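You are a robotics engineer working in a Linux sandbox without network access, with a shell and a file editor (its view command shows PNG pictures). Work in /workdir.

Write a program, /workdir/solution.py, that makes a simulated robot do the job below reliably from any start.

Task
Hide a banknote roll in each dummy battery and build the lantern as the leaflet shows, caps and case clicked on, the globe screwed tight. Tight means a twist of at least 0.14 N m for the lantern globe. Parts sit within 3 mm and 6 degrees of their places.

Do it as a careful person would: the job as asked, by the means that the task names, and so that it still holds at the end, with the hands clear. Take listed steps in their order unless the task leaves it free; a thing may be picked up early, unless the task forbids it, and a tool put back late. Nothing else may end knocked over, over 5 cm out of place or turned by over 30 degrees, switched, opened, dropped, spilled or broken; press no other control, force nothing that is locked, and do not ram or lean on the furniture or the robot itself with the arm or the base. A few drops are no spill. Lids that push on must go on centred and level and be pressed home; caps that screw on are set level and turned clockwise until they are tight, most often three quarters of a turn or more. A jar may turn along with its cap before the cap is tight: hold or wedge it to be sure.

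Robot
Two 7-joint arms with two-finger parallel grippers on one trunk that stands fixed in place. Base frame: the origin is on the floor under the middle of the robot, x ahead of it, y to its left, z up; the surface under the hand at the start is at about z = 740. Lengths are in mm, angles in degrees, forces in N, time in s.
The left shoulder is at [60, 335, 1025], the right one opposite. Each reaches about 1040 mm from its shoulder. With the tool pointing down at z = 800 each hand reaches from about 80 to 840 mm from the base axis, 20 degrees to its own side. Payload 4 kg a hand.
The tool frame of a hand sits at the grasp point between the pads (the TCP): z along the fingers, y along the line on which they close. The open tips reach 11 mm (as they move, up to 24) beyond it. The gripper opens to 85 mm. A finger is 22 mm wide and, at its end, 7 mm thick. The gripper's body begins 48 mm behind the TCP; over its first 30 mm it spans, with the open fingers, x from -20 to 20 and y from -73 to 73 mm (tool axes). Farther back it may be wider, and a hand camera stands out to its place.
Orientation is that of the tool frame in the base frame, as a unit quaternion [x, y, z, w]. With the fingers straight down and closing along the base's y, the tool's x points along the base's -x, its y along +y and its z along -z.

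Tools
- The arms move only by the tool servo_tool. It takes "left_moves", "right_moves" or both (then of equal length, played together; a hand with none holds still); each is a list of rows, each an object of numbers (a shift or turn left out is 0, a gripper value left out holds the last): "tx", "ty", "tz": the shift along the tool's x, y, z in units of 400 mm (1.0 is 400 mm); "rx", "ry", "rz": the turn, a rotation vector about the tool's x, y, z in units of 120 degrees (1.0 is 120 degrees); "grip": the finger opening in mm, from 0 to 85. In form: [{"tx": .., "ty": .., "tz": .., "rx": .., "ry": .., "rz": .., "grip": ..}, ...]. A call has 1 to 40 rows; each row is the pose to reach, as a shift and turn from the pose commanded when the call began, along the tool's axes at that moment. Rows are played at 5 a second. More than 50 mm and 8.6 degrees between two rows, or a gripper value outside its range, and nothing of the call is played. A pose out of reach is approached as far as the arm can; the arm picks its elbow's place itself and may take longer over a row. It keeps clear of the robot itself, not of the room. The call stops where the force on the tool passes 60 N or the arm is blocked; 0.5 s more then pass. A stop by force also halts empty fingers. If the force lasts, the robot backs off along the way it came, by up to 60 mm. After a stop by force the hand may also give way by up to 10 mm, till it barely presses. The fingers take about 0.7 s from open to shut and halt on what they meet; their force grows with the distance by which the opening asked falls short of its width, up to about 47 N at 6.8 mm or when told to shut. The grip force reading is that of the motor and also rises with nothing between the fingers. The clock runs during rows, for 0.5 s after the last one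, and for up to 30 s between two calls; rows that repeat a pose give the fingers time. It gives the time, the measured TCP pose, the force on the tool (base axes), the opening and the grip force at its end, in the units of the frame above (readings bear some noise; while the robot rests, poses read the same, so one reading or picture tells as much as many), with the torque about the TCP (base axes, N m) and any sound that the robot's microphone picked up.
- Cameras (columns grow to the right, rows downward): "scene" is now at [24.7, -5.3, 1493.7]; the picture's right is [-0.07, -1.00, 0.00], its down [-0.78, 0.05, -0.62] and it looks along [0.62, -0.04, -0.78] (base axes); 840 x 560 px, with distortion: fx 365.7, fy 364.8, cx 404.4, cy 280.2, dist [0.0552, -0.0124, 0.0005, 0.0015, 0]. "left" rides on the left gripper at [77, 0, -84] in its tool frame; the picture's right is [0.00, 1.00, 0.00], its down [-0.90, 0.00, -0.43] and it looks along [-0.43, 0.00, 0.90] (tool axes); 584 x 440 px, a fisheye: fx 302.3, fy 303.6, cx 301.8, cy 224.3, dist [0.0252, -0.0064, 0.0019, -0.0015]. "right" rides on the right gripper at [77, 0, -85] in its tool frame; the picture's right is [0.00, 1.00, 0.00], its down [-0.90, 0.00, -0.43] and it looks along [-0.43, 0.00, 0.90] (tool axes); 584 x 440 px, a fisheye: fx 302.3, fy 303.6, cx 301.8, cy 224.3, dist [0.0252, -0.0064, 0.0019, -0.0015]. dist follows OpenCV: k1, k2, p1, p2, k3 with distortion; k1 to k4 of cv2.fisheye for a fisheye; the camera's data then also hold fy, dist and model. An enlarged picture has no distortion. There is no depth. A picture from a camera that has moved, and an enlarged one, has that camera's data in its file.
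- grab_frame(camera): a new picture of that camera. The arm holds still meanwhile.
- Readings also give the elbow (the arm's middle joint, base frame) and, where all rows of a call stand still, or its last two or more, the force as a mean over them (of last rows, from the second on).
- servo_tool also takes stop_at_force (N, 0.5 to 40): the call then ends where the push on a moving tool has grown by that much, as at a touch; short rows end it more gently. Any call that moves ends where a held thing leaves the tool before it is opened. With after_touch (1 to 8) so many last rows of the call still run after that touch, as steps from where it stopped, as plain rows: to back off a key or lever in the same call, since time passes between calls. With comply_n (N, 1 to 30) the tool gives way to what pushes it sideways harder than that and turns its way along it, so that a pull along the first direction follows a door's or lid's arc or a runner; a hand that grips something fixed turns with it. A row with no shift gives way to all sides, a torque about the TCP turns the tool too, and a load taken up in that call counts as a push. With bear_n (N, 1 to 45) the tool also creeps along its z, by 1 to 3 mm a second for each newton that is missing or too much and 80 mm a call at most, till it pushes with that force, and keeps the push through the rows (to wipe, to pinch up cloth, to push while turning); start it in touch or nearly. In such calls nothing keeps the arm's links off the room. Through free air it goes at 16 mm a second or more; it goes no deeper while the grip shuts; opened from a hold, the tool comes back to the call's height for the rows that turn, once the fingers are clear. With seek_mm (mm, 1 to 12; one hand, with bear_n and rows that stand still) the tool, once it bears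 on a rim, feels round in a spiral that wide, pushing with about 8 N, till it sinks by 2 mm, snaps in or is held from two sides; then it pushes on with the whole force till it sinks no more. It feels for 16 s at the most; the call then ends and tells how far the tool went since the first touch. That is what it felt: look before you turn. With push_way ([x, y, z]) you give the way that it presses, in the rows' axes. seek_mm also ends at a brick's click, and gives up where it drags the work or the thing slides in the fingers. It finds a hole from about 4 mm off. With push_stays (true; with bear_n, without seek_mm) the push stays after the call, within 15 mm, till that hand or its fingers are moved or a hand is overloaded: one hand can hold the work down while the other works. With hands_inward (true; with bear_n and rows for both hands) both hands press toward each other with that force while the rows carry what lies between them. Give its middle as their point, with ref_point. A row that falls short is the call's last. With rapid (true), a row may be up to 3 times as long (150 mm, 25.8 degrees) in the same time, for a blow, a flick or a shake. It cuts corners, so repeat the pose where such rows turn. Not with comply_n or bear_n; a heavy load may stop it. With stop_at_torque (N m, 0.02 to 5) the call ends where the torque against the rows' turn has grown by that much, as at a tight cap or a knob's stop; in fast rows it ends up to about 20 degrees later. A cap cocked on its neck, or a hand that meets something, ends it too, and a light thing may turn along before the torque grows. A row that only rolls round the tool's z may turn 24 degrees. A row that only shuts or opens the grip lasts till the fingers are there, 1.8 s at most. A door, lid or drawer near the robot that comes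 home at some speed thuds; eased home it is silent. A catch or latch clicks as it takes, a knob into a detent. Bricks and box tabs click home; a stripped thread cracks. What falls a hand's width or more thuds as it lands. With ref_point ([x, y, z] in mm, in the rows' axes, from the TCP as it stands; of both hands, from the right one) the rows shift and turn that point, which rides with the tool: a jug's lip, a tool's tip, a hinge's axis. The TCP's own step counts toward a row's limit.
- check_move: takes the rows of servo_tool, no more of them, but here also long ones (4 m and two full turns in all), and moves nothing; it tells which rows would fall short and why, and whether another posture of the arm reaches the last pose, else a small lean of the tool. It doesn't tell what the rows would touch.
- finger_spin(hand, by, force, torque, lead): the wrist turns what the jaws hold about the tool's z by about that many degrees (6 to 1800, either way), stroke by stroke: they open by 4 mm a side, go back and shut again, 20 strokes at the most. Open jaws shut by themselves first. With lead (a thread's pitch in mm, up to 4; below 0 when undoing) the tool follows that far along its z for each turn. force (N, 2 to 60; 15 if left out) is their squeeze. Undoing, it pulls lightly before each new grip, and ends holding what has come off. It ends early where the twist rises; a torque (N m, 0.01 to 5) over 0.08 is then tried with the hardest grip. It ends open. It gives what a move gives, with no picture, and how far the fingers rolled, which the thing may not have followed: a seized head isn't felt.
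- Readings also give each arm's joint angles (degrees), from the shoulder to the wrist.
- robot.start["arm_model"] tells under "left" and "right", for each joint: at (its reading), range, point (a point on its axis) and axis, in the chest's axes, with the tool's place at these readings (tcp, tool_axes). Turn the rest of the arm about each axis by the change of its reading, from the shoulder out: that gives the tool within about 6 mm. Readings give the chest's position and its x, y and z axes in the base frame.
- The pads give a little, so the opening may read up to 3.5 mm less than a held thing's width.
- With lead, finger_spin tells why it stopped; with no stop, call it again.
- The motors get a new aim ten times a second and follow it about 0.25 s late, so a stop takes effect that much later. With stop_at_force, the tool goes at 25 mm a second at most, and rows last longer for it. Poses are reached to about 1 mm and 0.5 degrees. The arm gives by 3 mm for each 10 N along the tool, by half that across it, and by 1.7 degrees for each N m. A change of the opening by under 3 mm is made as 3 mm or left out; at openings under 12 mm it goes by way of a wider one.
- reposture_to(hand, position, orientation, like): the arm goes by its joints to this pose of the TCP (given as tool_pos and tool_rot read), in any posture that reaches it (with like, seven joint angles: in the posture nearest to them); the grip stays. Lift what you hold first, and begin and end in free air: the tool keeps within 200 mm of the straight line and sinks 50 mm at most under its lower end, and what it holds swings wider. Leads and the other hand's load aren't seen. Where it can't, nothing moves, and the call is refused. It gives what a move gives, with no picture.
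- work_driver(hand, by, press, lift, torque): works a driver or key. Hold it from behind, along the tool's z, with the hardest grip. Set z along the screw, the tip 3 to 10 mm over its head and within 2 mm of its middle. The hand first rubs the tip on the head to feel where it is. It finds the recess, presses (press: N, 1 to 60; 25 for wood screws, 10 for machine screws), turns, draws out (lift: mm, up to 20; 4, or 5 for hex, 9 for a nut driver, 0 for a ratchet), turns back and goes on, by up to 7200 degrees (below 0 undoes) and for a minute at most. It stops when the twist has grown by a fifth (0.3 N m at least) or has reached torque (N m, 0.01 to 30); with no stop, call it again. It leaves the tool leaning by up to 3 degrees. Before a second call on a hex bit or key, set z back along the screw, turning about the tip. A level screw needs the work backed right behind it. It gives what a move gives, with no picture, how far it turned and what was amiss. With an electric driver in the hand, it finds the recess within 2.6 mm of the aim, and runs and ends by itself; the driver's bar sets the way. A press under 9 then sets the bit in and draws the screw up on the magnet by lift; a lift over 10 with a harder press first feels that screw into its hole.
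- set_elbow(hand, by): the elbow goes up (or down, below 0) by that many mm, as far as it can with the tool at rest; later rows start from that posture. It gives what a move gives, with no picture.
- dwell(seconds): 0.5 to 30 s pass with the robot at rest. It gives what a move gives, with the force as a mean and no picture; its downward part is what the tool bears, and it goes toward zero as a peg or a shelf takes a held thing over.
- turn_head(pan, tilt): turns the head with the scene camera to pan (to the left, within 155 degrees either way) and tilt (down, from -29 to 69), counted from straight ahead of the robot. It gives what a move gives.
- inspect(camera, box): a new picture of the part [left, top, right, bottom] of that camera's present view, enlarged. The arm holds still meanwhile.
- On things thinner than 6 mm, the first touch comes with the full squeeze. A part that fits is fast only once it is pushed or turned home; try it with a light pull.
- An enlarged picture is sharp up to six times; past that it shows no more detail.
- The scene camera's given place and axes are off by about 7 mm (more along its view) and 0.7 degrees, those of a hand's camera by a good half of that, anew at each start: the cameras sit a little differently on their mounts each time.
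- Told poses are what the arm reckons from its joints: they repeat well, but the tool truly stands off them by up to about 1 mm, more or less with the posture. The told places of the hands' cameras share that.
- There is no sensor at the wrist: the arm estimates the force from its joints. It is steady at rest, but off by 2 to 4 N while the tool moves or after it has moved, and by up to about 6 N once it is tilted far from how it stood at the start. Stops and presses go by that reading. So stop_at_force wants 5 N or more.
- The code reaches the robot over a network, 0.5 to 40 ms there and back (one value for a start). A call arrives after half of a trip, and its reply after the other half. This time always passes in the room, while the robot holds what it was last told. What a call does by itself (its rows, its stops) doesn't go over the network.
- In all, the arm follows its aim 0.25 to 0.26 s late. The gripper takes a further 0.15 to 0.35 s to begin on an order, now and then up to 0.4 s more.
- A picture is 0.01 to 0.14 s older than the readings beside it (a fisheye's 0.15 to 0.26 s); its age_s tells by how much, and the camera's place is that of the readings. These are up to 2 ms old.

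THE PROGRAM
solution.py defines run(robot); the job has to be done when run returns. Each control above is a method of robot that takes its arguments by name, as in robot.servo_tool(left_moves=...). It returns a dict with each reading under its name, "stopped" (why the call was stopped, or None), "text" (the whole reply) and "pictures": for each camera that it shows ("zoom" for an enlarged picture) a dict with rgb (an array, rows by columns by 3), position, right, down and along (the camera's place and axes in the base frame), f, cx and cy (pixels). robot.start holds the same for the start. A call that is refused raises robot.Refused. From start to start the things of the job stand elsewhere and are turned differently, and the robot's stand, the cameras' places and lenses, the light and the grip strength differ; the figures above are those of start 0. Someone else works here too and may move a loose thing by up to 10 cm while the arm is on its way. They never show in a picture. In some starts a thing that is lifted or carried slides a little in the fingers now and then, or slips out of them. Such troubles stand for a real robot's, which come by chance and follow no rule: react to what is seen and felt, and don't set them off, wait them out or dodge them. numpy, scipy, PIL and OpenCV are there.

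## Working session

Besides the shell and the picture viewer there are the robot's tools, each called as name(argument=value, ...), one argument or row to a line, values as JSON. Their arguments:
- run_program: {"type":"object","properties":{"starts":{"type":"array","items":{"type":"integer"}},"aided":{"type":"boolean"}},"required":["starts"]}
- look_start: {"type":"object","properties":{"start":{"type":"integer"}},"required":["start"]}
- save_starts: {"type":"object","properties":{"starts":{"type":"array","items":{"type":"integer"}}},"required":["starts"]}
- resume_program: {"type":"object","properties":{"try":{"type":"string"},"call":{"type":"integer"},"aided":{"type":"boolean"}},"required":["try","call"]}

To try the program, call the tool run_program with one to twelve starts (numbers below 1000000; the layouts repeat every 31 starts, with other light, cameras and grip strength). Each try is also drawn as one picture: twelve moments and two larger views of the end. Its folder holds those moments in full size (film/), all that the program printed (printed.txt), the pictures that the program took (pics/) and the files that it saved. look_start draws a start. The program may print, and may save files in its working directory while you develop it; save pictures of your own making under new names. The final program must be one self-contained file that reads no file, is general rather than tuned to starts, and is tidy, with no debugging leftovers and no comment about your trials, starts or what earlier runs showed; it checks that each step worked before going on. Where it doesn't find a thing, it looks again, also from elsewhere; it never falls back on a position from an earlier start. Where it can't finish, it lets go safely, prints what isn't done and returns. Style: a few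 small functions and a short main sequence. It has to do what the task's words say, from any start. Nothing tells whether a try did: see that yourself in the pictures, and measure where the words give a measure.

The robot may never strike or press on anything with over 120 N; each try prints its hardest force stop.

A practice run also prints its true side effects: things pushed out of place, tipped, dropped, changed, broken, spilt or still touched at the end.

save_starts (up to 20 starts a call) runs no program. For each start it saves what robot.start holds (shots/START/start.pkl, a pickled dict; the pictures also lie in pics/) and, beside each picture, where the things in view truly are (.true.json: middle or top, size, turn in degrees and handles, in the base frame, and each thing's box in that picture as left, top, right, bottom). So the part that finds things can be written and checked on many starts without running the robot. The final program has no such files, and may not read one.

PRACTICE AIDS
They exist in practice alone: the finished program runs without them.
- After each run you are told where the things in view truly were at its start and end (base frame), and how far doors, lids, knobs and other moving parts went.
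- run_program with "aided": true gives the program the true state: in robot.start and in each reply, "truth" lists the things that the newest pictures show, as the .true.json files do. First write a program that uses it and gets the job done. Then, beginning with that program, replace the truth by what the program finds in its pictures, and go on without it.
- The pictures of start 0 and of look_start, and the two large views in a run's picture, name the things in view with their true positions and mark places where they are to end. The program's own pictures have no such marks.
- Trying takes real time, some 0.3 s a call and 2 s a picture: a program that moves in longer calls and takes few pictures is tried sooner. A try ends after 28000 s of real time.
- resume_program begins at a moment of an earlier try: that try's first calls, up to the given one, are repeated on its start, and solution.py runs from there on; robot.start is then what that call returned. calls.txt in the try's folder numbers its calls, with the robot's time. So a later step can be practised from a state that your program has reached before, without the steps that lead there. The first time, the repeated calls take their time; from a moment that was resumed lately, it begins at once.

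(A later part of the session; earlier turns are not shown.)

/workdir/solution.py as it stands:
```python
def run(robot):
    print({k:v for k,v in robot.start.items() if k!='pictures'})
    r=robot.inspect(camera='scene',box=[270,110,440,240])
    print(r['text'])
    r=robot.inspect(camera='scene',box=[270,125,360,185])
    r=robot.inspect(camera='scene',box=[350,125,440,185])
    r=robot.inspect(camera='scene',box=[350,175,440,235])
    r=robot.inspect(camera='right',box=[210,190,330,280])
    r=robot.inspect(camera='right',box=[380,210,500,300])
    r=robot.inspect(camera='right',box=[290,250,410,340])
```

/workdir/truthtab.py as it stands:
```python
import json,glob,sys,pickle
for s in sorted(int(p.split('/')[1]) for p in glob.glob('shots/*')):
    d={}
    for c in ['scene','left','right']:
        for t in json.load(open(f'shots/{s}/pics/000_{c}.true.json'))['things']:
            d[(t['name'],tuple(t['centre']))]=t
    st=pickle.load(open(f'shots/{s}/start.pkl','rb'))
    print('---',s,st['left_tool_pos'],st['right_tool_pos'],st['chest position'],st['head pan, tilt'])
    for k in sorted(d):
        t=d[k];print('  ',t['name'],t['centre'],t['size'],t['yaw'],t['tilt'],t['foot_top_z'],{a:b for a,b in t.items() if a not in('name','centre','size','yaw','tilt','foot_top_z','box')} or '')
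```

```bash
cd /workdir; python3 truthtab.py | tail -n +120 | sed 's/\.0//g; s/\[34, 34, 22\]//; s/\[34, 34, 58\]//; s/\[24, 24, 65\]//;s/\[57, 57, 87\]//;s/\[86, 47, 116\]//;s/\[108, 72, 34\]//' | grep -v 'red parts'; python3 - <<'EOF'
import cv2,numpy as np
ims=[cv2.imread(f'shots/{s}/pics/000_scene.png')[90:400,200:620] for s in range(20)]
cv2.imwrite('pics/m.png',np.vstack([np.hstack(ims[i*4:i*4+4]) for i in range(5)]))
EOF
```

```text
   lantern foot [608, -100, 765]  -90 0 [748, 782] 
   lantern globe [519, 14, 776]  151 88 [746, 806] 
   pink banknote roll [583, -8, 780]  -164 0 [748, 813] 
   pink banknote roll [704, -72, 780]  -25 0 [748, 813] 
--- 11 [439.1, 135.9, 1093] [477.9, -258.6, 1027.1] [0.1, 0, 1024.9] [-5.7, 43.3]
   battery cap [477, 292, 755]  25 16 [739, 772] 
   battery cap [484, 27, 759]  -79 0 [748, 770] 
   dummy battery [683, -22, 777]  75 0 [748, 806] 
   dummy battery [686, 37, 777]  -13 0 [748, 806] 
   lantern case [656, -188, 771]  85 90 [748, 795] 
   lantern foot [608, 0, 765]  -90 0 [748, 782] 
   lantern globe [507, -97, 776]  -4 88 [746, 806] 
   pink banknote roll [556, 217, 780]  -1 0 [748, 813] 
   pink banknote roll [690, 203, 780]  142 0 [748, 813] 
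--- 12 [479.9, 255.5, 1085.4] [439.7, -133.6, 1091.7] [0, -0.1, 1024.8] [8.7, 53.3]
   battery cap [469, -37, 759]  105 0 [748, 770] 
   battery cap [526, -67, 759]  175 0 [748, 770] 
   dummy battery [696, 243, 777]  150 0 [748, 806] 
   dummy battery [711, 97, 777]  -21 0 [748, 806] 
   lantern case [566, -137, 771]  124 90 [748, 795] 
   lantern foot [608, 50, 765]  -90 0 [748, 782] 
   lantern globe [486, 33, 776]  124 88 [746, 806] 
   pink banknote roll [593, 250, 780]  -90 0 [748, 813] 
   pink banknote roll [619, 203, 780]  -99 0 [748, 813] 
--- 13 [413.4, 201.9, 1093.7] [492.9, -229.3, 1045.4] [0, -0, 1024.7] [4.8, 51.7]
   battery cap [477, 233, 759]  -33 0 [748, 770] 
   battery cap [593, 248, 759]  -99 0 [748, 770] 
   dummy battery [588, 165, 777]  -146 0 [748, 806] 
   dummy battery [678, -141, 777]  -139 0 [748, 806] 
   lantern case [587, -193, 771]  -121 90 [748, 795] 
   lantern foot [608, 0, 765]  -90 0 [748, 782] 
   lantern globe [514, 62, 776]  11 88 [746, 806] 
   pink banknote roll [715, 98, 780]  -91 0 [748, 813] 
   pink banknote roll [718, 1, 780]  -113 0 [748, 813] 
--- 14 [497.6, 307.8, 1006.2] [514.1, -176.2, 1041.2] [0.1, -0, 1024.8] [7, 50.7]
   battery cap [541, 273, 759]  77 0 [748, 770] 
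   battery cap [568, -50, 759]  -122 0 [748, 770] 
   dummy battery [680, 183, 777]  -77 0 [748, 806] 
   dummy battery [718, 250, 777]  -90 0 [748, 806] 
   lantern case [684, -77, 771]  -61 90 [748, 795] 
   lantern foot [658, 50, 765]  -90 0 [748, 782] 
   lantern globe [604, -211, 776]  -2 88 [746, 806] 
   pink banknote roll [643, 250, 780]  -90 0 [748, 813] 
   pink banknote roll [735, 80, 780]  -25 0 [748, 813] 
--- 15 [432.5, 155.1, 1059.7] [450.4, -304.7, 1078.6] [-0, 0.1, 1024.8] [-2.6, 47.5]
   battery cap [529, 33, 759]  28 0 [748, 770] 
   battery cap [614, 154, 759]  60 0 [748, 770] 
   dummy battery [603, 40, 777]  84 0 [748, 806] 
   dummy battery [632, -198, 777]  -3 0 [748, 806] 
   lantern case [744, -223, 771]  33 90 [748, 795] 
   lantern foot [658, -100, 765]  -90 0 [748, 782] 
   lantern globe [659, -354, 776]  -66 88 [746, 806] 
   pink banknote roll [672, 94, 780]  -63 0 [748, 813] 
   pink banknote roll [758, -129, 780]  13 0 [748, 813] 
--- 16 [425.8, 174, 1071.9] [500, -213.4, 1040.3] [-0, 0.1, 1024.8] [5.9, 56.3]
   battery cap [480, 106, 759]  -57 0 [748, 770] 
   battery cap [486, -12, 759]  50 0 [748, 770] 
   dummy battery [668, 125, 777]  -90 0 [748, 806] 
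   dummy battery [692, -25, 777]  49 0 [748, 806] 
   lantern case [631, -146, 771]  -34 90 [748, 795] 
   lantern foot [608, 0, 765]  -90 0 [748, 782] 
   lantern globe [456, -163, 772]  -130 102 [728, 815] 
   pink banknote roll [622, 187, 780]  28 0 [748, 813] 
   pink banknote roll [681, 66, 780]  91 0 [748, 813] 
--- 17 [490.9, 233.3, 1042] [433.2, -152.7, 1049.9] [-0, -0.1, 1025] [2.2, 58.2]
   battery cap [542, -14, 759]  156 0 [748, 770] 
   battery cap [635, 194, 759]  -154 0 [748, 770] 
   dummy battery [609, -141, 777]  170 0 [748, 806] 
   dummy battery [711, 93, 777]  125 0 [748, 806] 
   lantern case [733, -177, 771]  26 90 [748, 795] 
   lantern foot [658, -50, 765]  -90 0 [748, 782] 
   lantern globe [556, -231, 776]  -173 88 [746, 806] 
   pink banknote roll [614, 45, 780]  -123 0 [748, 813] 
   pink banknote roll [765, 128, 780]  146 0 [748, 813] 
--- 18 [487, 241.2, 1027.3] [413, -202.7, 1078.4] [0.1, 0, 1024.8] [-1, 49.8]
   battery cap [483, -103, 759]  -6 0 [748, 770] 
   battery cap [522, 91, 759]  73 0 [748, 770] 
   dummy battery [689, 102, 777]  77 0 [748, 806] 
   dummy battery [710, 185, 777]  151 0 [748, 806] 
   lantern case [666, -198, 771]  -49 90 [748, 795] 
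   lantern foot [608, 0, 765]  -90 0 [748, 782] 
   lantern globe [544, -256, 776]  18 88 [746, 806] 
   pink banknote roll [609, -84, 780]  -88 0 [748, 813] 
   pink banknote roll [641, 185, 780]  116 0 [748, 813] 
--- 19 [475.1, 264, 1003.4] [445.7, -114.6, 1079.1] [-0.2, -0.2, 1024.9] [9.2, 51.9]
   battery cap [457, 36, 756]  96 18 [739, 772] 
   battery cap [617, 342, 755]  -69 18 [739, 772] 
   dummy battery [695, 157, 777]  -10 0 [748, 806] 
   dummy battery [703, 235, 777]  -40 0 [748, 806] 
   lantern case [674, -94, 771]  18 90 [748, 795] 
   lantern foot [608, 50, 765]  -90 0 [748, 782] 
   lantern globe [550, -51, 776]  -10 88 [746, 806] 
   pink banknote roll [552, 239, 780]  -149 0 [748, 813] 
   pink banknote roll [595, -120, 780]  -7 0 [748, 813] 
```

View /workdir/pics/m.png

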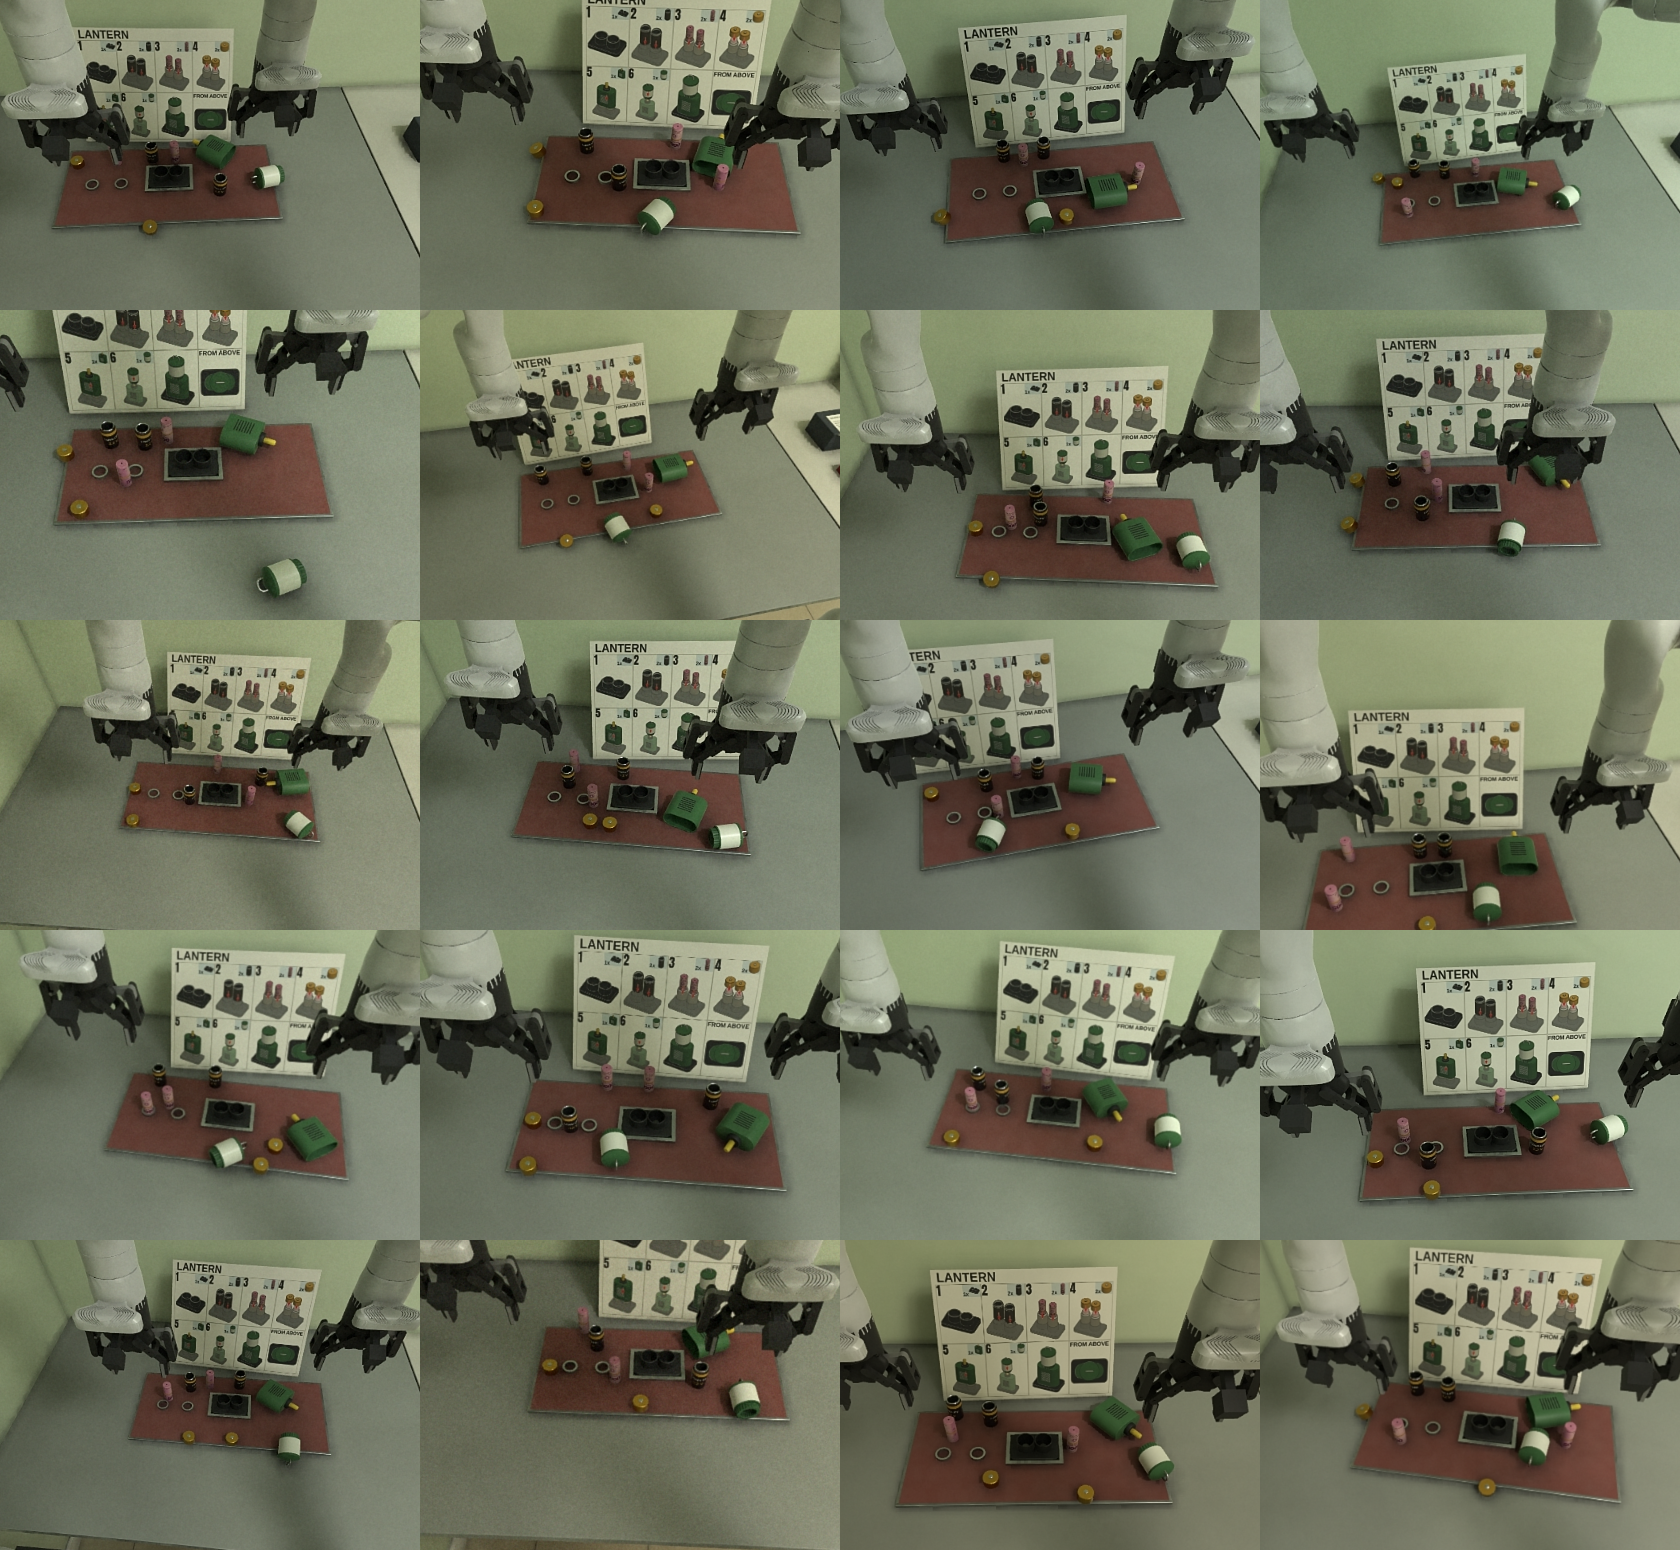

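```bash
cd /workdir; mkdir -p dev; cat > dev/base.py <<'EOF'
import numpy as np, cv2, pickle
from scipy.spatial.transform import Rotation as Rot
np.set_printoptions(precision=2, suppress=True, linewidth=160)
def pose(p, R):
    T=np.eye(4); T[:3,:3]=R; T[:3,3]=p; return T
def rot(ax, deg): return Rot.from_euler(ax, deg, degrees=True).as_matrix()
DOWN=np.diag([-1.,1,-1])
def down(yaw=0, lean=0): return rot('z',yaw)@DOWN@rot('y',lean)
class Arm:
    def __init__(s, robot, name):
        s.robot, s.name, s.last = robot, name, robot.start
    def get(s,k): return s.last[f'{s.name}_{k}']
    @property
    def T(s): return pose(s.get('tool_pos'), Rot.from_quat(s.get('tool_rot')).as_matrix())
    def rows(s, T, grip=None, step=40, turn=8, rest=0):
        D=np.linalg.inv(s.T)@T
        t=D[:3,3]; r=Rot.from_matrix(D[:3,:3]).as_rotvec(degrees=True)
        n=int(max(1,np.ceil(np.linalg.norm(t)/step),np.ceil(np.linalg.norm(r)/turn)))
        rows=[dict(zip(('tx','ty','tz','rx','ry','rz'),map(float,np.r_[t/400,r/120]*min(1,(i+1)/n)))) for i in range(n+rest)]
        if grip is not None:
            for w in rows: w['grip']=grip
        return rows
    def go(s, T, grip=None, step=40, turn=8, rest=0, **kw):
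        s.last=s.robot.servo_tool(**{s.name+'_moves':s.rows(T,grip,step,turn,rest)},**kw)
        s.say('go',T)
        return s.last
    def say(s,what,T=None):
        e='' if T is None else f'err {s.T[:3,3]-T[:3,3]} {np.degrees(Rot.from_matrix(s.T[:3,:3].T@T[:3,:3]).magnitude()):.2f}'
        extra=[l for l in s.last['text'].split('\n') if not l.startswith(('left_','right_','chest','head','time'))]
        print(what,s.name,s.last['time'],s.T[:3,3],e,'F',s.get('ft_force'),'M',s.get('ft_torque'),'w',s.get('grip_width'),s.get('grip_force'),'q',np.round(s.get('joint angles')).astype(int),extra)
    def grip(s,w):
        s.last=s.robot.servo_tool(**{s.name+'_moves':[{'grip':w}]}); s.say('grip'); return s.get('grip_width')
    def shift(s,d,**kw):
        T=s.T.copy(); T[:3,3]+=d; return s.go(T,**kw)
    def pic(s): 
        r=s.robot.grab_frame(camera=s.name); return r
    def zoom(s,box): return s.robot.inspect(camera=s.name,box=box)
EOF
cat dev/base.py > solution.py; cat >> solution.py <<'EOF'
def run(robot):
    L=Arm(robot,'left'); R=Arm(robot,'right')
    r=L.go(pose([640,50,880],down(0)))
    print(r['text'], r.keys(), r['pictures'].keys())
    L.pic()
    L.zoom([200,120,400,320])
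    for y in (-90,90,170,-170):
        c=robot.check_move(left_moves=L.rows(pose([640,50,880],down(y))))
        print(y,{k:v for k,v in c.items() if k!='truth'})
    c=robot.check_move(left_moves=L.rows(pose([800,0,780],down(0))))
    print({k:v for k,v in c.items() if k!='truth'})
    L.go(pose([640,50,880],down(90)))
    L.pic()
    L.zoom([200,120,400,320])
    L.go(pose([500,300,1000],down(0)))
    R.go(pose([700,-80,900],down(0)))
    R.pic()
    R.zoom([200,140,430,370])
    R.go(pose([500,-300,1000],down(0)))
    robot.grab_frame(camera='scene')
    robot.inspect(camera='scene',box=[240,200,500,340])
    robot.inspect(camera='scene',box=[270,175,400,235])
EOF
```

```text
(no output)
```

run_program(
  starts=[0],
  aided=true,
)

```text
start 0: the program ran to its end; ended at 12 s after 19 calls; force stops 0; side effects: none; picture: runs/003_start0/film.png
truly, at the start (base frame, mm): dummy battery middle [608.0, -81.0, 777.0], turned 168.0 degrees; pink banknote roll middle [727.0, 34.0, 780.0], turned -28.0 degrees; dummy battery middle [730.0, 96.0, 777.0], turned -22.0 degrees; pink banknote roll middle [723.0, 194.0, 780.0], turned 87.0 degrees; battery cap middle [503.0, 94.0, 755.0], turned 64.0 degrees; battery cap middle [721.0, 299.0, 759.0], turned 12.0 degrees; lantern case middle [743.0, -64.0, 771.0], turned 143.0 degrees; lantern globe middle [629.0, -200.0, 776.0], turned -76.0 degrees; lantern foot middle [658.0, 50.0, 765.0], turned -90.0 degrees; red parts board middle [648.0, 50.0, 748.0], turned -90.0 degrees
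truly, at the end (base frame, mm): dummy battery middle [608.0, -81.0, 777.0], turned 168.0 degrees; pink banknote roll middle [727.0, 34.0, 780.0], turned -28.0 degrees; dummy battery middle [730.0, 96.0, 777.0], turned -22.0 degrees; pink banknote roll middle [723.0, 194.0, 780.0], turned 87.0 degrees; battery cap middle [503.0, 94.0, 755.0], turned 64.0 degrees; battery cap middle [721.0, 299.0, 759.0], turned 12.0 degrees; lantern case middle [743.0, -64.0, 771.0], turned 143.0 degrees; lantern globe middle [629.0, -200.0, 776.0], turned -76.0 degrees; lantern foot middle [658.0, 50.0, 765.0], turned -90.0 degrees; red parts board middle [648.0, 50.0, 748.0], turned -90.0 degrees; jewellery box middle [583.0, -657.0, 760.0], turned -90.0 degrees
, 'text': 'left hand would fall short: row 8, 9, 10, 11, 12 (row 8: joint 7 at its end (1 is at the shoulder); short by 1.0 mm and 8.0 degrees; another posture of the arm reaches the last pose)', 'left hand would fall short': 'row 8, 9, 10, 11, 12 (row 8: joint 7 at its end (1 is at the shoulder); short by 1.0 mm and 8.0 degrees; another posture of the arm reaches the last pose)', 'pictures': {}}
90 {'stopped': None, 'text': 'every row is in reach', 'every row is in reach': '', 'pictures': {}}
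170 {'stopped': None, 'text': 'every row is in reach', 'every row is in reach': '', 'pictures': {}}
-170 {'stopped': None, 'text': 'left hand would fall short: row 8, 9, 10, 11, 12, 13, 14, 15, 16, 17, 18, 19, 20, 21, 22 (row 8: joint 7 at its end (1 is at the shoulder); short by 1.0 mm and 10.0 degrees; another posture of the arm reaches the last pose)', 'left hand would fall short': 'row 8, 9, 10, 11, 12, 13, 14, 15, 16, 17, 18, 19, 20, 21, 22 (row 8: joint 7 at its end (1 is at the shoulder); short by 1.0 mm and 10.0 degrees; another posture of the arm reaches the last pose)', 'pictures': {}}
{'stopped': None, 'text': 'left hand would fall short: row 3, 4, 5 (row 3: joint 4 at its end (1 is at the shoulder); short by 18.0 mm and 0.0 degrees; no clear posture reaches the last pose from here; it does with the tool turned by [0.0, -30.0, 0.0] degrees about the base axes)', 'left hand would fall short': 'row 3, 4, 5 (row 3: joint 4 at its end (1 is at the shoulder); short by 18.0 mm and 0.0 degrees; no clear posture reaches the last pose from here; it does with the tool turned by [0.0, -30.0, 0.0] degrees about the base axes)', 'pictures': {}}
go left 5.2 [639.6  50.4 880.5] err [-0.4  0.4  0.5] 0.14 F [-1.8, -0.2, -0.1] M [0.14, -0.23, 0.01] w 85.1 0.1 q [24 54 -5 51  4 75 62] ["left joints allow a turn about the tool's z of: [130.0, -260.0]"]
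go left 8.1 [500.3 300.4 998.7] err [ 0.3  0.4 -1.3] 0.69 F [-0.1, -0.1, -0.2] M [-0.04, 0.04, -0.09] w 85.1 0.0 q [-17  23 -30  90  12  70 166] ["left joints allow a turn about the tool's z of: [60.0, -360.0]"]
go right 9.8 [700.1 -79.9 900.4] err [0.1 0.1 0.4] 0.26 F [0.7, 1.3, 0.6] M [-0.23, 0.03, -0.1] w 85.1 0.0 q [ 16  65 -28  28  26  90 152] ["right joints allow a turn about the tool's z of: [340.0, -20.0]"]
go right 12.2 [ 498.8 -300.   998.1] err [-1.2  0.  -1.9] 0.26 F [0.1, 2.0, 1.3] M [-0.21, -0.02, -0.04] w 85.1 0.0 q [-22  25 -38  90  16  71 162] ["right joints allow a turn about the tool's z of: [360.0, -60.0]"]
```

```bash
cd /workdir; head -30 runs/003_start0/printed.txt | cut -c1-700; ls runs/003_start0/pics | grep png; cat > mont.py <<'EOF'
import sys,cv2,numpy as np
# mont.py cols height files...
cols=int(sys.argv[1]);H=int(sys.argv[2])
ims=[]
for f in sys.argv[3:]:
    i=cv2.imread(f); i=cv2.resize(i,None,fx=H/i.shape[0],fy=H/i.shape[0],interpolation=cv2.INTER_AREA)
    cv2.putText(i,f.split('/')[-1][:-4],(3,14),0,.45,(0,255,255),1); ims.append(i)
rows=[np.hstack(ims[i:i+cols]) for i in range(0,len(ims),cols)]
W=max(r.shape[1] for r in rows)
cv2.imwrite('pics/m.png',np.vstack([np.pad(r,((0,0),(0,W-r.shape[1]),(0,0))) for r in rows]))
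EOF
python3 mont.py 3 440 $(ls runs/003_start0/pics/*.png | tail -n +4)
```

```text
go left 2.2 [640.3  49.1 880.2] err [ 0.3 -0.9  0.2] 0.16 F [-1.5, 0.9, 0.0] M [-0.04, -0.33, -0.11] w 85.1 0.2 q [ 17  56 -23  50  20  77 145] ["left joints allow a turn about the tool's z of: [40.0, -350.0]"]
time: 2.2
left_tool_pos: [640.3, 49.1, 880.2]
left_tool_rot: [0.0, 1.0, 0.001, -0.001]
left_ft_force: [-1.5, 0.9, 0.0]
left_ft_torque: [-0.04, -0.33, -0.11]
left_grip_width: 85.1
left_grip_force: 0.2
left_joint angles: [17.4, 56.3, -23.0, 50.0, 19.5, 76.8, 144.6]
left_elbow: [395.0, 230.9, 1259.8]
right_tool_pos: [522.2, -150.8, 1037.3]
right_tool_rot: [0.0, 1.0, 0.0, 0.0]
right_ft_force: [0.7, 1.6, -1.1]
right_ft_torque: [-0.24, 0.09, -0.01]
right_grip_width: 85.1
right_grip_force: 0.1
right_joint angles: [0.9, 30.4, -35.2, 72.9, 17.2, 81.8, 145.3]
right_elbow: [270.0, -333.1, 1390.0]
left joints allow a turn about the tool's z of: [40.0, -350.0]
chest position: [-0.1, 0.0, 1024.8]
chest axes: [[1.0, 0.0, 0.0], [0.0, 1.0, 0.0], [0.0, 0.0, 1.0]]
head pan, tilt: [-3.8, 51.4] dict_keys(['stopped', 'text', 'time', 'left_tool_pos', 'left_tool_rot', 'left_ft_force', 'left_ft_torque', 'left_grip_width', 'left_grip_force', 'left_joint angles', 'left_elbow', 'right_tool_pos', 'right_tool_rot', 'right_ft_force', 'right_ft_torque', 'right_grip_width', 'right_grip_force', 'right_joint angles', 'right_elbow', "left joints allow a turn about the tool's z of", 'chest position', 'chest axes', 'head pan, tilt', 'truth', 'pictures']) dict_keys([])
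-90 {'stopped': None, 'text': 'left hand would fall short: row 8, 9, 10, 11, 12 (row 8: joint 7 at its end (1 is at the shoulder); short by 1.0 mm and 8.0 degrees; another posture of the arm reaches the last pose)', 'left hand would fall short': 'row 8, 9, 10, 11, 12 (row 8: joint 7 at its end (1 is at the shoulder); short by 1.0 mm and 8.0 degrees; another posture of the arm reaches the last pose)', 'pictures': {}}
90 {'stopped': None, 'text': 'every row is in reach', 'every row is in reach': '', 'pictures': {}}
170 {'stopped': None, 'text': 'every row is in reach', 'every row is in reach': '', 'pictures': {}}
-170 {'stopped': None, 'text': 'left hand would fall short: row 8, 9, 10, 11, 12, 13, 14, 15, 16, 17, 18, 19, 20, 21, 22 (row 8: joint 7 at its end (1 is at the shoulder); short by 1.0 mm and 10.0 degrees; another posture of the arm reaches the last pose)', 'left hand would fall short': 'row 8, 9, 10, 11, 12, 13, 14, 15, 16, 17, 18, 19, 20, 21, 22 (row 8: joint 7 at its end (1 is at the shoulder); short by 1.0 mm and 10.0 degrees; another posture of the arm reaches the last pose)', 'pictures': {}}
{'stopped': None, 'text': 'left hand would fall short: row 3, 4, 5 (row 3: joint 4 at its end (1 is at the shoulder); short by 18.0 mm and 0.0 degrees; no clear posture reaches the last pose from here; it does with the tool turned by [0.0, -30.0, 0.0] degrees about the base axes)', 'left hand would fall short': 'row 3, 4, 5 (row 3: joint 4 at its end (1 is at the shoulder); short by 18.0 mm and 0.0 degrees; no clear posture reaches the last pose from here; it does with the tool turned by [0.0, -30.0, 0.0] degrees about the base axes)', 'pictures': {}}
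go left 5.2 [639.6  50.4 880.5] err [-0.4  0.4  0.5] 0.14 F [-1.8, -0.2, -0.1] M [0.14, -0.23, 0.01] w 85.1 0.1 q [24 54 -5 51  4 75 62] ["left joints allow a turn about the tool's z of: [130.0, -260.0]"]
go left 8.1 [500.3 300.4 998.7] err [ 0.3  0.4 -1.3] 0.69 F [-0.1, -0.1, -0.2] M [-0.04, 0.04, -0.09] w 85.1 0.0 q [-17  23 -30  90  12  70 166] ["left joints allow a turn about the tool's z of: [60.0, -360.0]"]
go right 9.8 [700.1 -79.9 900.4] err [0.1 0.1 0.4] 0.26 F [0.7, 1.3, 0.6] M [-0.23, 0.03, -0.1] w 85.1 0.0 q [ 16  65 -28  28  26  90 152] ["right joints allow a turn about the tool's z of: [340.0, -20.0]"]
000_left.png
000_right.png
000_scene.png
002_left.png
003_zoom.png
011_left.png
012_zoom.png
015_right.png
016_zoom.png
019_scene.png
020_zoom.png
021_zoom.png
```

View /workdir/pics/m.png

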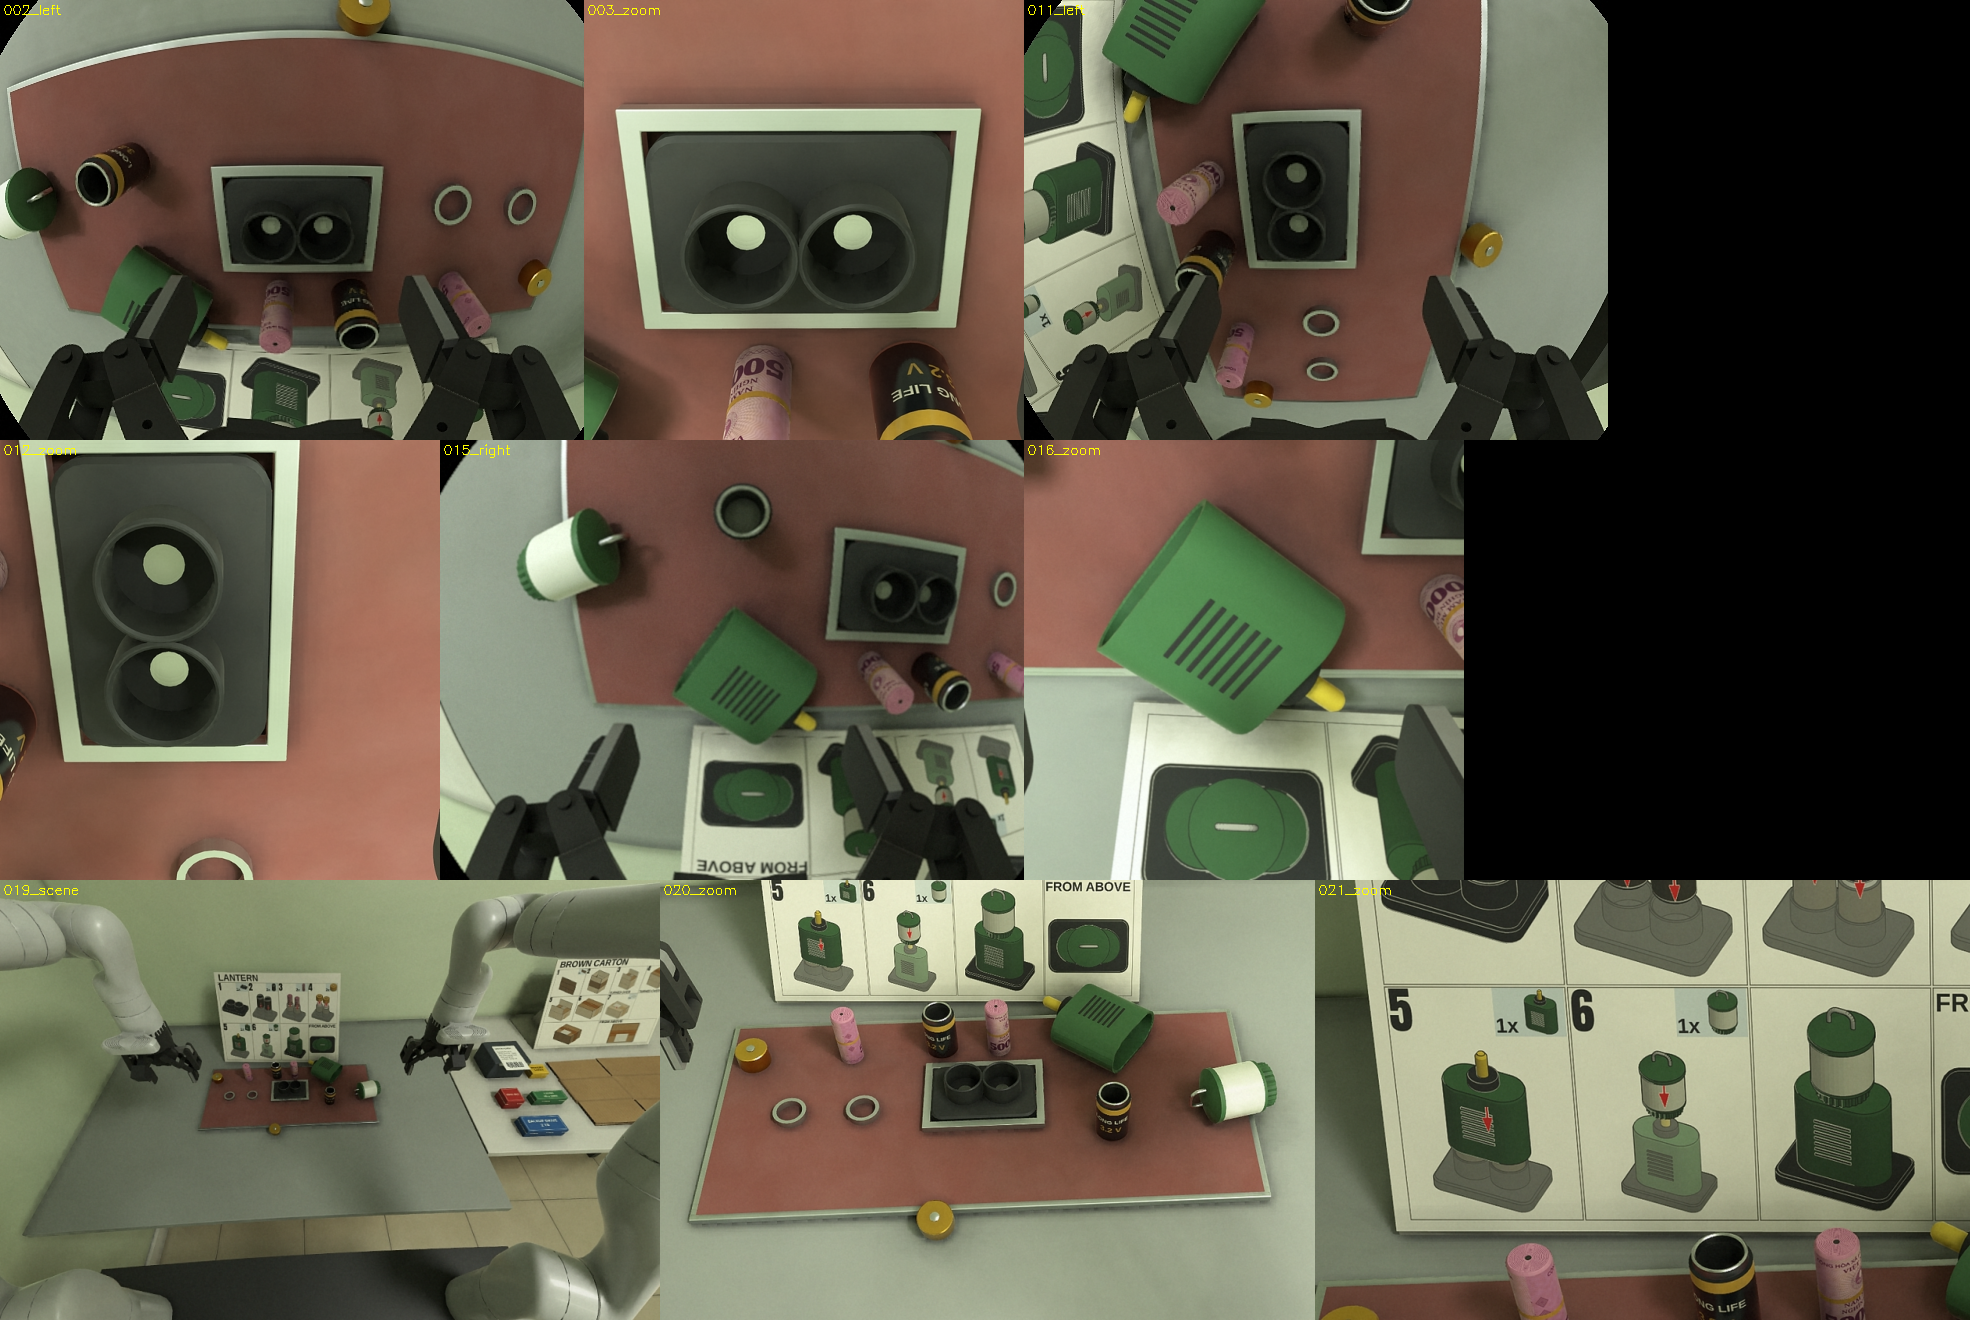

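```bash
cd /workdir; cat >> dev/base.py <<'EOF'
def lookat(p, dist, yaw, lean):
    R=down(yaw,lean); a=np.radians(20)
    ptool=np.array([77,0,-84.])+dist*np.array([-np.sin(a),0,np.cos(a)])
    return pose(np.array(p)-R@ptool,R)
def proj(pic,P):
    P=np.atleast_2d(P)-pic['position']; c=P@np.array([pic['right'],pic['down'],pic['along']]).T
    r=np.hypot(c[:,0],c[:,1]); th=np.arctan2(r,c[:,2]); k=pic['dist']
    d=th*(1+k[0]*th**2+k[1]*th**4+k[2]*th**6+k[3]*th**8)/r
    return np.c_[pic['f']*c[:,0]*d+pic['cx'],pic['fy']*c[:,1]*d+pic['cy']]
def zoom_at(A,p,rad):
    p0=A.robot.start['pictures'][A.name]
    T0=pose(A.robot.start[A.name+'_tool_pos'],Rot.from_quat(A.robot.start[A.name+'_tool_rot']).as_matrix())
    q=(T0@np.linalg.inv(A.T)@np.r_[p,1])[:3]
    u,v=proj(p0,q)[0]; h=max(30,302*rad/np.linalg.norm(q-p0['position']))
    r=A.zoom([int(max(0,u-h)),int(max(0,v-h)),int(min(584,u+h)),int(min(440,v+h))])
    A.last=r
    z=dict(r['pictures']['zoom']); z['T']=A.T; z['hand']=A.name
    return z
EOF
cat dev/base.py > solution.py; cat >> solution.py <<'EOF'
def run(robot):
    L=Arm(robot,'left'); R=Arm(robot,'right')
    D=[]
    def view(A,tag,p,rad,dist,yaw,lean):
        A.go(lookat(p,dist,yaw,lean),rest=2)
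        z=zoom_at(A,p,rad); z['tag']=tag; D.append(z)
    foot=[658,50,760]
    R.go(pose([400,-400,1000],down(20)))
    for d,y,l in [(220,0,10),(240,60,35),(200,120,25),(230,180,10),(260,180,45),(220,250,25)]:
        view(L,'foot',foot,85,d,y,l)
    view(L,'roll',[723,194,780],50,220,180,60)
    view(L,'cap',[721,299,759],30,220,180,65)
    view(L,'bat',[730,96,777],50,230,170,70)
    view(L,'cap2',[503,94,755],30,190,140,50)
    L.go(pose([450,300,950],down(60,0)))
    view(L,'cap2',[503,94,755],30,190,0,-40)
    view(L,'foot',foot,85,220,0,-45)
    view(L,'roll',[723,194,780],50,200,0,-50)
    view(L,'cap',[721,299,759],30,200,0,-45)
    L.go(pose([450,300,950],down(0,0)))
    L.go(pose([400,400,1000],down(90,0)))
    robot.inspect(camera='scene',box=[0,60,280,340])
    for d,y,l in [(220,30,0),(240,90,25),(200,150,25),(230,200,10),(260,200,45),(220,270,25)]:
        view(R,'foot',foot,85,d,y,l)
    case=[743,-64,771]; globe=[629,-200,776]
    view(R,'case',case,80,230,220,25)
    view(R,'case',case,80,230,140,50)
    view(R,'globe',globe,60,220,190,25)
    view(R,'globe',globe,60,220,190,70)
    view(R,'globe',globe,60,220,270,70)
    view(R,'case',case,80,330,235,65)
    view(R,'bat',[608,-81,777],50,200,190,75)
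    R.go(pose([500,-100,950],down(90,0)))
    robot.inspect(camera='scene',box=[350,80,550,300])
    R.go(pose([500,-100,950],down(180,0)))
    robot.inspect(camera='scene',box=[350,80,550,300])
    pickle.dump(D,open('D.pkl','wb'))
EOF
```

```text
(no output)
```

run_program(
  starts=[0],
)

```text
start 0: the program crashed; ended at 5 s after 3 calls; force stops 0; side effects: none; picture: runs/004_start0/film.png
truly, at the start (base frame, mm): dummy battery middle [608.0, -81.0, 777.0], turned 168.0 degrees; pink banknote roll middle [727.0, 34.0, 780.0], turned -28.0 degrees; dummy battery middle [730.0, 96.0, 777.0], turned -22.0 degrees; pink banknote roll middle [723.0, 194.0, 780.0], turned 87.0 degrees; battery cap middle [503.0, 94.0, 755.0], turned 64.0 degrees; battery cap middle [721.0, 299.0, 759.0], turned 12.0 degrees; lantern case middle [743.0, -64.0, 771.0], turned 143.0 degrees; lantern globe middle [629.0, -200.0, 776.0], turned -76.0 degrees; lantern foot middle [658.0, 50.0, 765.0], turned -90.0 degrees; red parts board middle [648.0, 50.0, 748.0], turned -90.0 degrees
truly, at the end (base frame, mm): dummy battery middle [608.0, -81.0, 777.0], turned 168.0 degrees; pink banknote roll middle [727.0, 34.0, 780.0], turned -28.0 degrees; dummy battery middle [730.0, 96.0, 777.0], turned -22.0 degrees; pink banknote roll middle [723.0, 194.0, 780.0], turned 87.0 degrees; battery cap middle [503.0, 94.0, 755.0], turned 64.0 degrees; battery cap middle [721.0, 299.0, 759.0], turned 12.0 degrees; lantern case middle [743.0, -64.0, 771.0], turned 143.0 degrees; lantern globe middle [629.0, -200.0, 776.0], turned -76.0 degrees; lantern foot middle [658.0, 50.0, 765.0], turned -90.0 degrees; red parts board middle [648.0, 50.0, 748.0],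 turned -90.0 degrees; lantern leaflet middle [903.0, 78.0, 873.0], turned -93.0 degrees; backup drive box middle [478.0, -702.0, 756.0], turned -90.0 degrees; jewellery box middle [583.0, -657.0, 760.0], turned -90.0 degrees
go right 2.4 [ 399.4 -400.2 1000.5] err [-0.6 -0.2  0.5] 0.47 F [-0.6, 1.2, 0.7] M [-0.2, 0.0, 0.0] w 85.1 0.1 q [-70  31 -86 105  32  74 175] ["right joints allow a turn about the tool's z of: [360.0, -40.0]"]
go left 5.2 [669.9  54.2 887.8] err [-11.14   4.2    7.24] 0.71 F [-1.4, -0.6, 1.3] M [0.22, -0.09, -0.04] w 85.1 0.0 q [ 22  76 -21   3  17 110 156] ['left hand out of reach, approached as far as the arm can: row 9 (row 9: joint 4 at its end (1 is at the shoulder); short by 15.0 mm and 1.0 degrees)', "left joints allow a turn about the tool's z of: [20.0, -330.0]"]
Traceback (most recent call last):
  File "solution.py", line 65, in run
    view(L,'foot',foot,85,d,y,l)
    ~~~~^^^^^^^^^^^^^^^^^^^^^^^^
  File "solution.py", line 61, in view
    z=zoom_at(A,p,rad); z['tag']=tag; D.append(z)
  File "solution.py", line 54, in zoom_at
    z=dict(r['pictures']['zoom']); z['T']=A.T; z['hand']=A.name
                                          ^^^
  File "solution.py", line 14, in T
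    def T(s): return pose(s.get('tool_pos'), Rot.from_quat(s.get('tool_rot')).as_matrix())
                          ~~~~~^^^^^^^^^^^^
  File "solution.py", line 12, in get
    def get(s,k): return s.last[f'{s.name}_{k}']
                         ~~~~~~^^^^^^^^^^^^^^^^^
KeyError: 'left_tool_pos'
```

```bash
cd /workdir; sed -i '/^    A.last=r$/d' dev/base.py; cat dev/base.py > solution.py; cat >> solution.py <<'EOF'
def run(robot):
    L=Arm(robot,'left'); R=Arm(robot,'right')
    D=[]
    def view(A,tag,p,rad,dist,yaw,lean):
        A.go(lookat(p,dist,yaw,lean),rest=3)
        z=zoom_at(A,p,rad); z['tag']=tag; D.append(z)
        pickle.dump(D,open('D.pkl','wb'))
    foot=[658,50,760]
    R.go(pose([450,-350,1000],down(100)))
    for d,y,l in [(220,0,-10),(240,80,25),(200,130,25),(230,180,10),(260,180,45),(220,250,15)]:
        view(L,'foot',foot,85,d,y,l)
    view(L,'roll',[723,194,780],50,220,180,60)
    view(L,'cap',[721,299,759],30,250,180,55)
    view(L,'bat',[730,96,777],50,260,150,62)
    view(L,'cap2',[503,94,755],30,220,140,50)
    L.go(pose([450,200,950],down(60,0)))
    view(L,'cap2',[503,94,755],30,220,0,-30)
    view(L,'foot',foot,85,280,0,-35)
    view(L,'roll',[723,194,780],50,240,0,-40)
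    view(L,'cap',[721,299,759],30,240,0,-35)
    L.go(pose([450,300,950],down(0,0)))
    L.go(pose([450,350,1000],down(90,0)))
    robot.inspect(camera='scene',box=[40,60,280,340])
    for d,y,l in [(220,30,-10),(240,90,0),(200,150,25),(230,200,10),(260,200,45),(220,270,25)]:
        view(R,'foot',foot,85,d,y,l)
    case=[743,-64,771]; globe=[629,-200,776]
    view(R,'case',case,80,230,220,25)
    view(R,'case',case,80,260,150,50)
    view(R,'globe',globe,60,220,190,25)
    view(R,'globe',globe,60,240,190,65)
    view(R,'globe',globe,60,240,270,65)
    view(R,'case',case,80,330,235,62)
    view(R,'bat',[608,-81,777],50,230,190,65)
    R.go(pose([500,-100,950],down(90,0)))
    robot.inspect(camera='scene',box=[350,80,550,300])
    R.go(pose([500,-100,950],down(180,0)))
    robot.inspect(camera='scene',box=[350,80,550,300])
EOF
```

```text
(no output)
```

run_program(
  starts=[0],
  aided=true,
)

```text
start 0: the program ran to its end; ended at 94 s after 63 calls; force stops 0; side effects: none; picture: runs/005_start0/film.png
truly, at the start (base frame, mm): dummy battery middle [608.0, -81.0, 777.0], turned 168.0 degrees; pink banknote roll middle [727.0, 34.0, 780.0], turned -28.0 degrees; dummy battery middle [730.0, 96.0, 777.0], turned -22.0 degrees; pink banknote roll middle [723.0, 194.0, 780.0], turned 87.0 degrees; battery cap middle [503.0, 94.0, 755.0], turned 64.0 degrees; battery cap middle [721.0, 299.0, 759.0], turned 12.0 degrees; lantern case middle [743.0, -64.0, 771.0], turned 143.0 degrees; lantern globe middle [629.0, -200.0, 776.0], turned -76.0 degrees; lantern foot middle [658.0, 50.0, 765.0], turned -90.0 degrees; red parts board middle [648.0, 50.0, 748.0], turned -90.0 degrees
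truly, at the end (base frame, mm): dummy battery middle [608.0, -81.0, 777.0], turned 168.0 degrees; pink banknote roll middle [727.0, 34.0, 780.0], turned -28.0 degrees; dummy battery middle [730.0, 96.0, 777.0], turned -22.0 degrees; pink banknote roll middle [723.0, 194.0, 780.0], turned 87.0 degrees; battery cap middle [503.0, 94.0, 755.0], turned 64.0 degrees; battery cap middle [721.0, 299.0, 759.0], turned 12.0 degrees; lantern case middle [743.0, -64.0, 771.0], turned 143.0 degrees; lantern globe middle [629.0, -200.0, 776.0], turned -76.0 degrees; lantern foot middle [658.0, 50.0, 765.0], turned -90.0 degrees; red parts board middle [648.0, 50.0, 748.0], turned -90.0 degrees
end (1 is at the shoulder); short by 4.0 mm and 7.0 degrees)', "right joints allow a turn about the tool's z of: [350.0, 0.0]"]
go right 64.2 [657.5  -3.3 870.7] err [-0.5   0.16  0.21] 0.25 F [-0.9, 0.8, 0.1] M [-0.19, -0.16, -0.02] w 85.1 0.1 q [  -4   87 -110   57   84   88   35] ["right joints allow a turn about the tool's z of: [210.0, -140.0]"]
go right 66.8 [701.5 -99.  891. ] err [ 0.12 -0.08 -0.45] 0.41 F [-1.1, 0.1, -0.7] M [-0.11, -0.07, -0.09] w 85.1 0.1 q [ -15   84 -106   76   97   83  -22] ["right joints allow a turn about the tool's z of: [150.0, -190.0]"]
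go right 70.0 [642.9  -6.7 883. ] err [-0.38 -0.27 -0.19] 0.14 F [0.7, 1.5, 0.8] M [-0.19, 0.28, -0.22] w 85.1 0.0 q [  20   76  -74   74  115  106 -119] ["right joints allow a turn about the tool's z of: [60.0, -290.0]"]
go right 72.4 [ 575.6 -209.1  887. ] err [-0.75  0.18  0.51] 0.23 F [-0.4, 1.0, -0.3] M [-0.12, -0.01, 0.0] w 85.1 0.0 q [-31  68 -92 110  92  76 -72] ["right joints allow a turn about the tool's z of: [100.0, -240.0]"]
go right 74.1 [ 526.  -217.6  854.4] err [21.2   4.3  13.98] 12.16 F [-0.2, -1.1, 0.0] M [0.11, 0.08, 0.2] w 85.1 0.1 q [ -29   78  -80  145  141   92 -112] ['right hand out of reach, approached as far as the arm can: row 5 (row 5: joint 4 at its end (1 is at the shoulder); short by 12.0 mm and 5.0 degrees)', "right joints allow a turn about the tool's z of: [90.0, -300.0]"]
go right 78.5 [ 629.4 -326.4  841.6] err [ 0.4  -0.28  1.18] 0.37 F [-1.5, -4.0, -0.2] M [0.16, -0.2, -0.23] w 85.1 0.1 q [-38  72 -28  60 148 -81 -55] ["right joints allow a turn about the tool's z of: [130.0, -240.0]"]
go right 80.8 [ 638.4 -214.3  908.9] err [ 0.25 -0.56  0.08] 0.17 F [-1.3, -1.8, 1.3] M [-0.14, -0.12, -0.02] w 85.1 0.0 q [-43  54 -45 108 105 -25 -37] ["right joints allow a turn about the tool's z of: [140.0, -270.0]"]
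go right 87.4 [ 491.6 -100.8  834.7] err [0.84 0.87 0.35] 0.39 F [-0.1, -1.5, -0.6] M [-0.11, 0.17, 0.21] w 85.1 0.0 q [  10   79  -56  143  147  117 -147] ["right joints allow a turn about the tool's z of: [30.0, -360.0]"]
go right 90.9 [500.1 -99.  950.3] err [0.1 1.  0.3] 0.41 F [-0.9, 2.3, 1.9] M [-0.27, -0.16, -0.06] w 85.1 0.1 q [  -9   60  -88   83   60   92 -164] ["right joints allow a turn about the tool's z of: [110.0, -340.0]"]
go right 93.9 [499.4 -99.8 949.5] err [-0.6  0.2 -0.5] 0.32 F [-0.2, 0.5, -1.1] M [-0.02, -0.18, 0.04] w 85.1 0.0 q [ -9  67 -98  83  67 100 -78] ["right joints allow a turn about the tool's z of: [200.0, -250.0]"]
```

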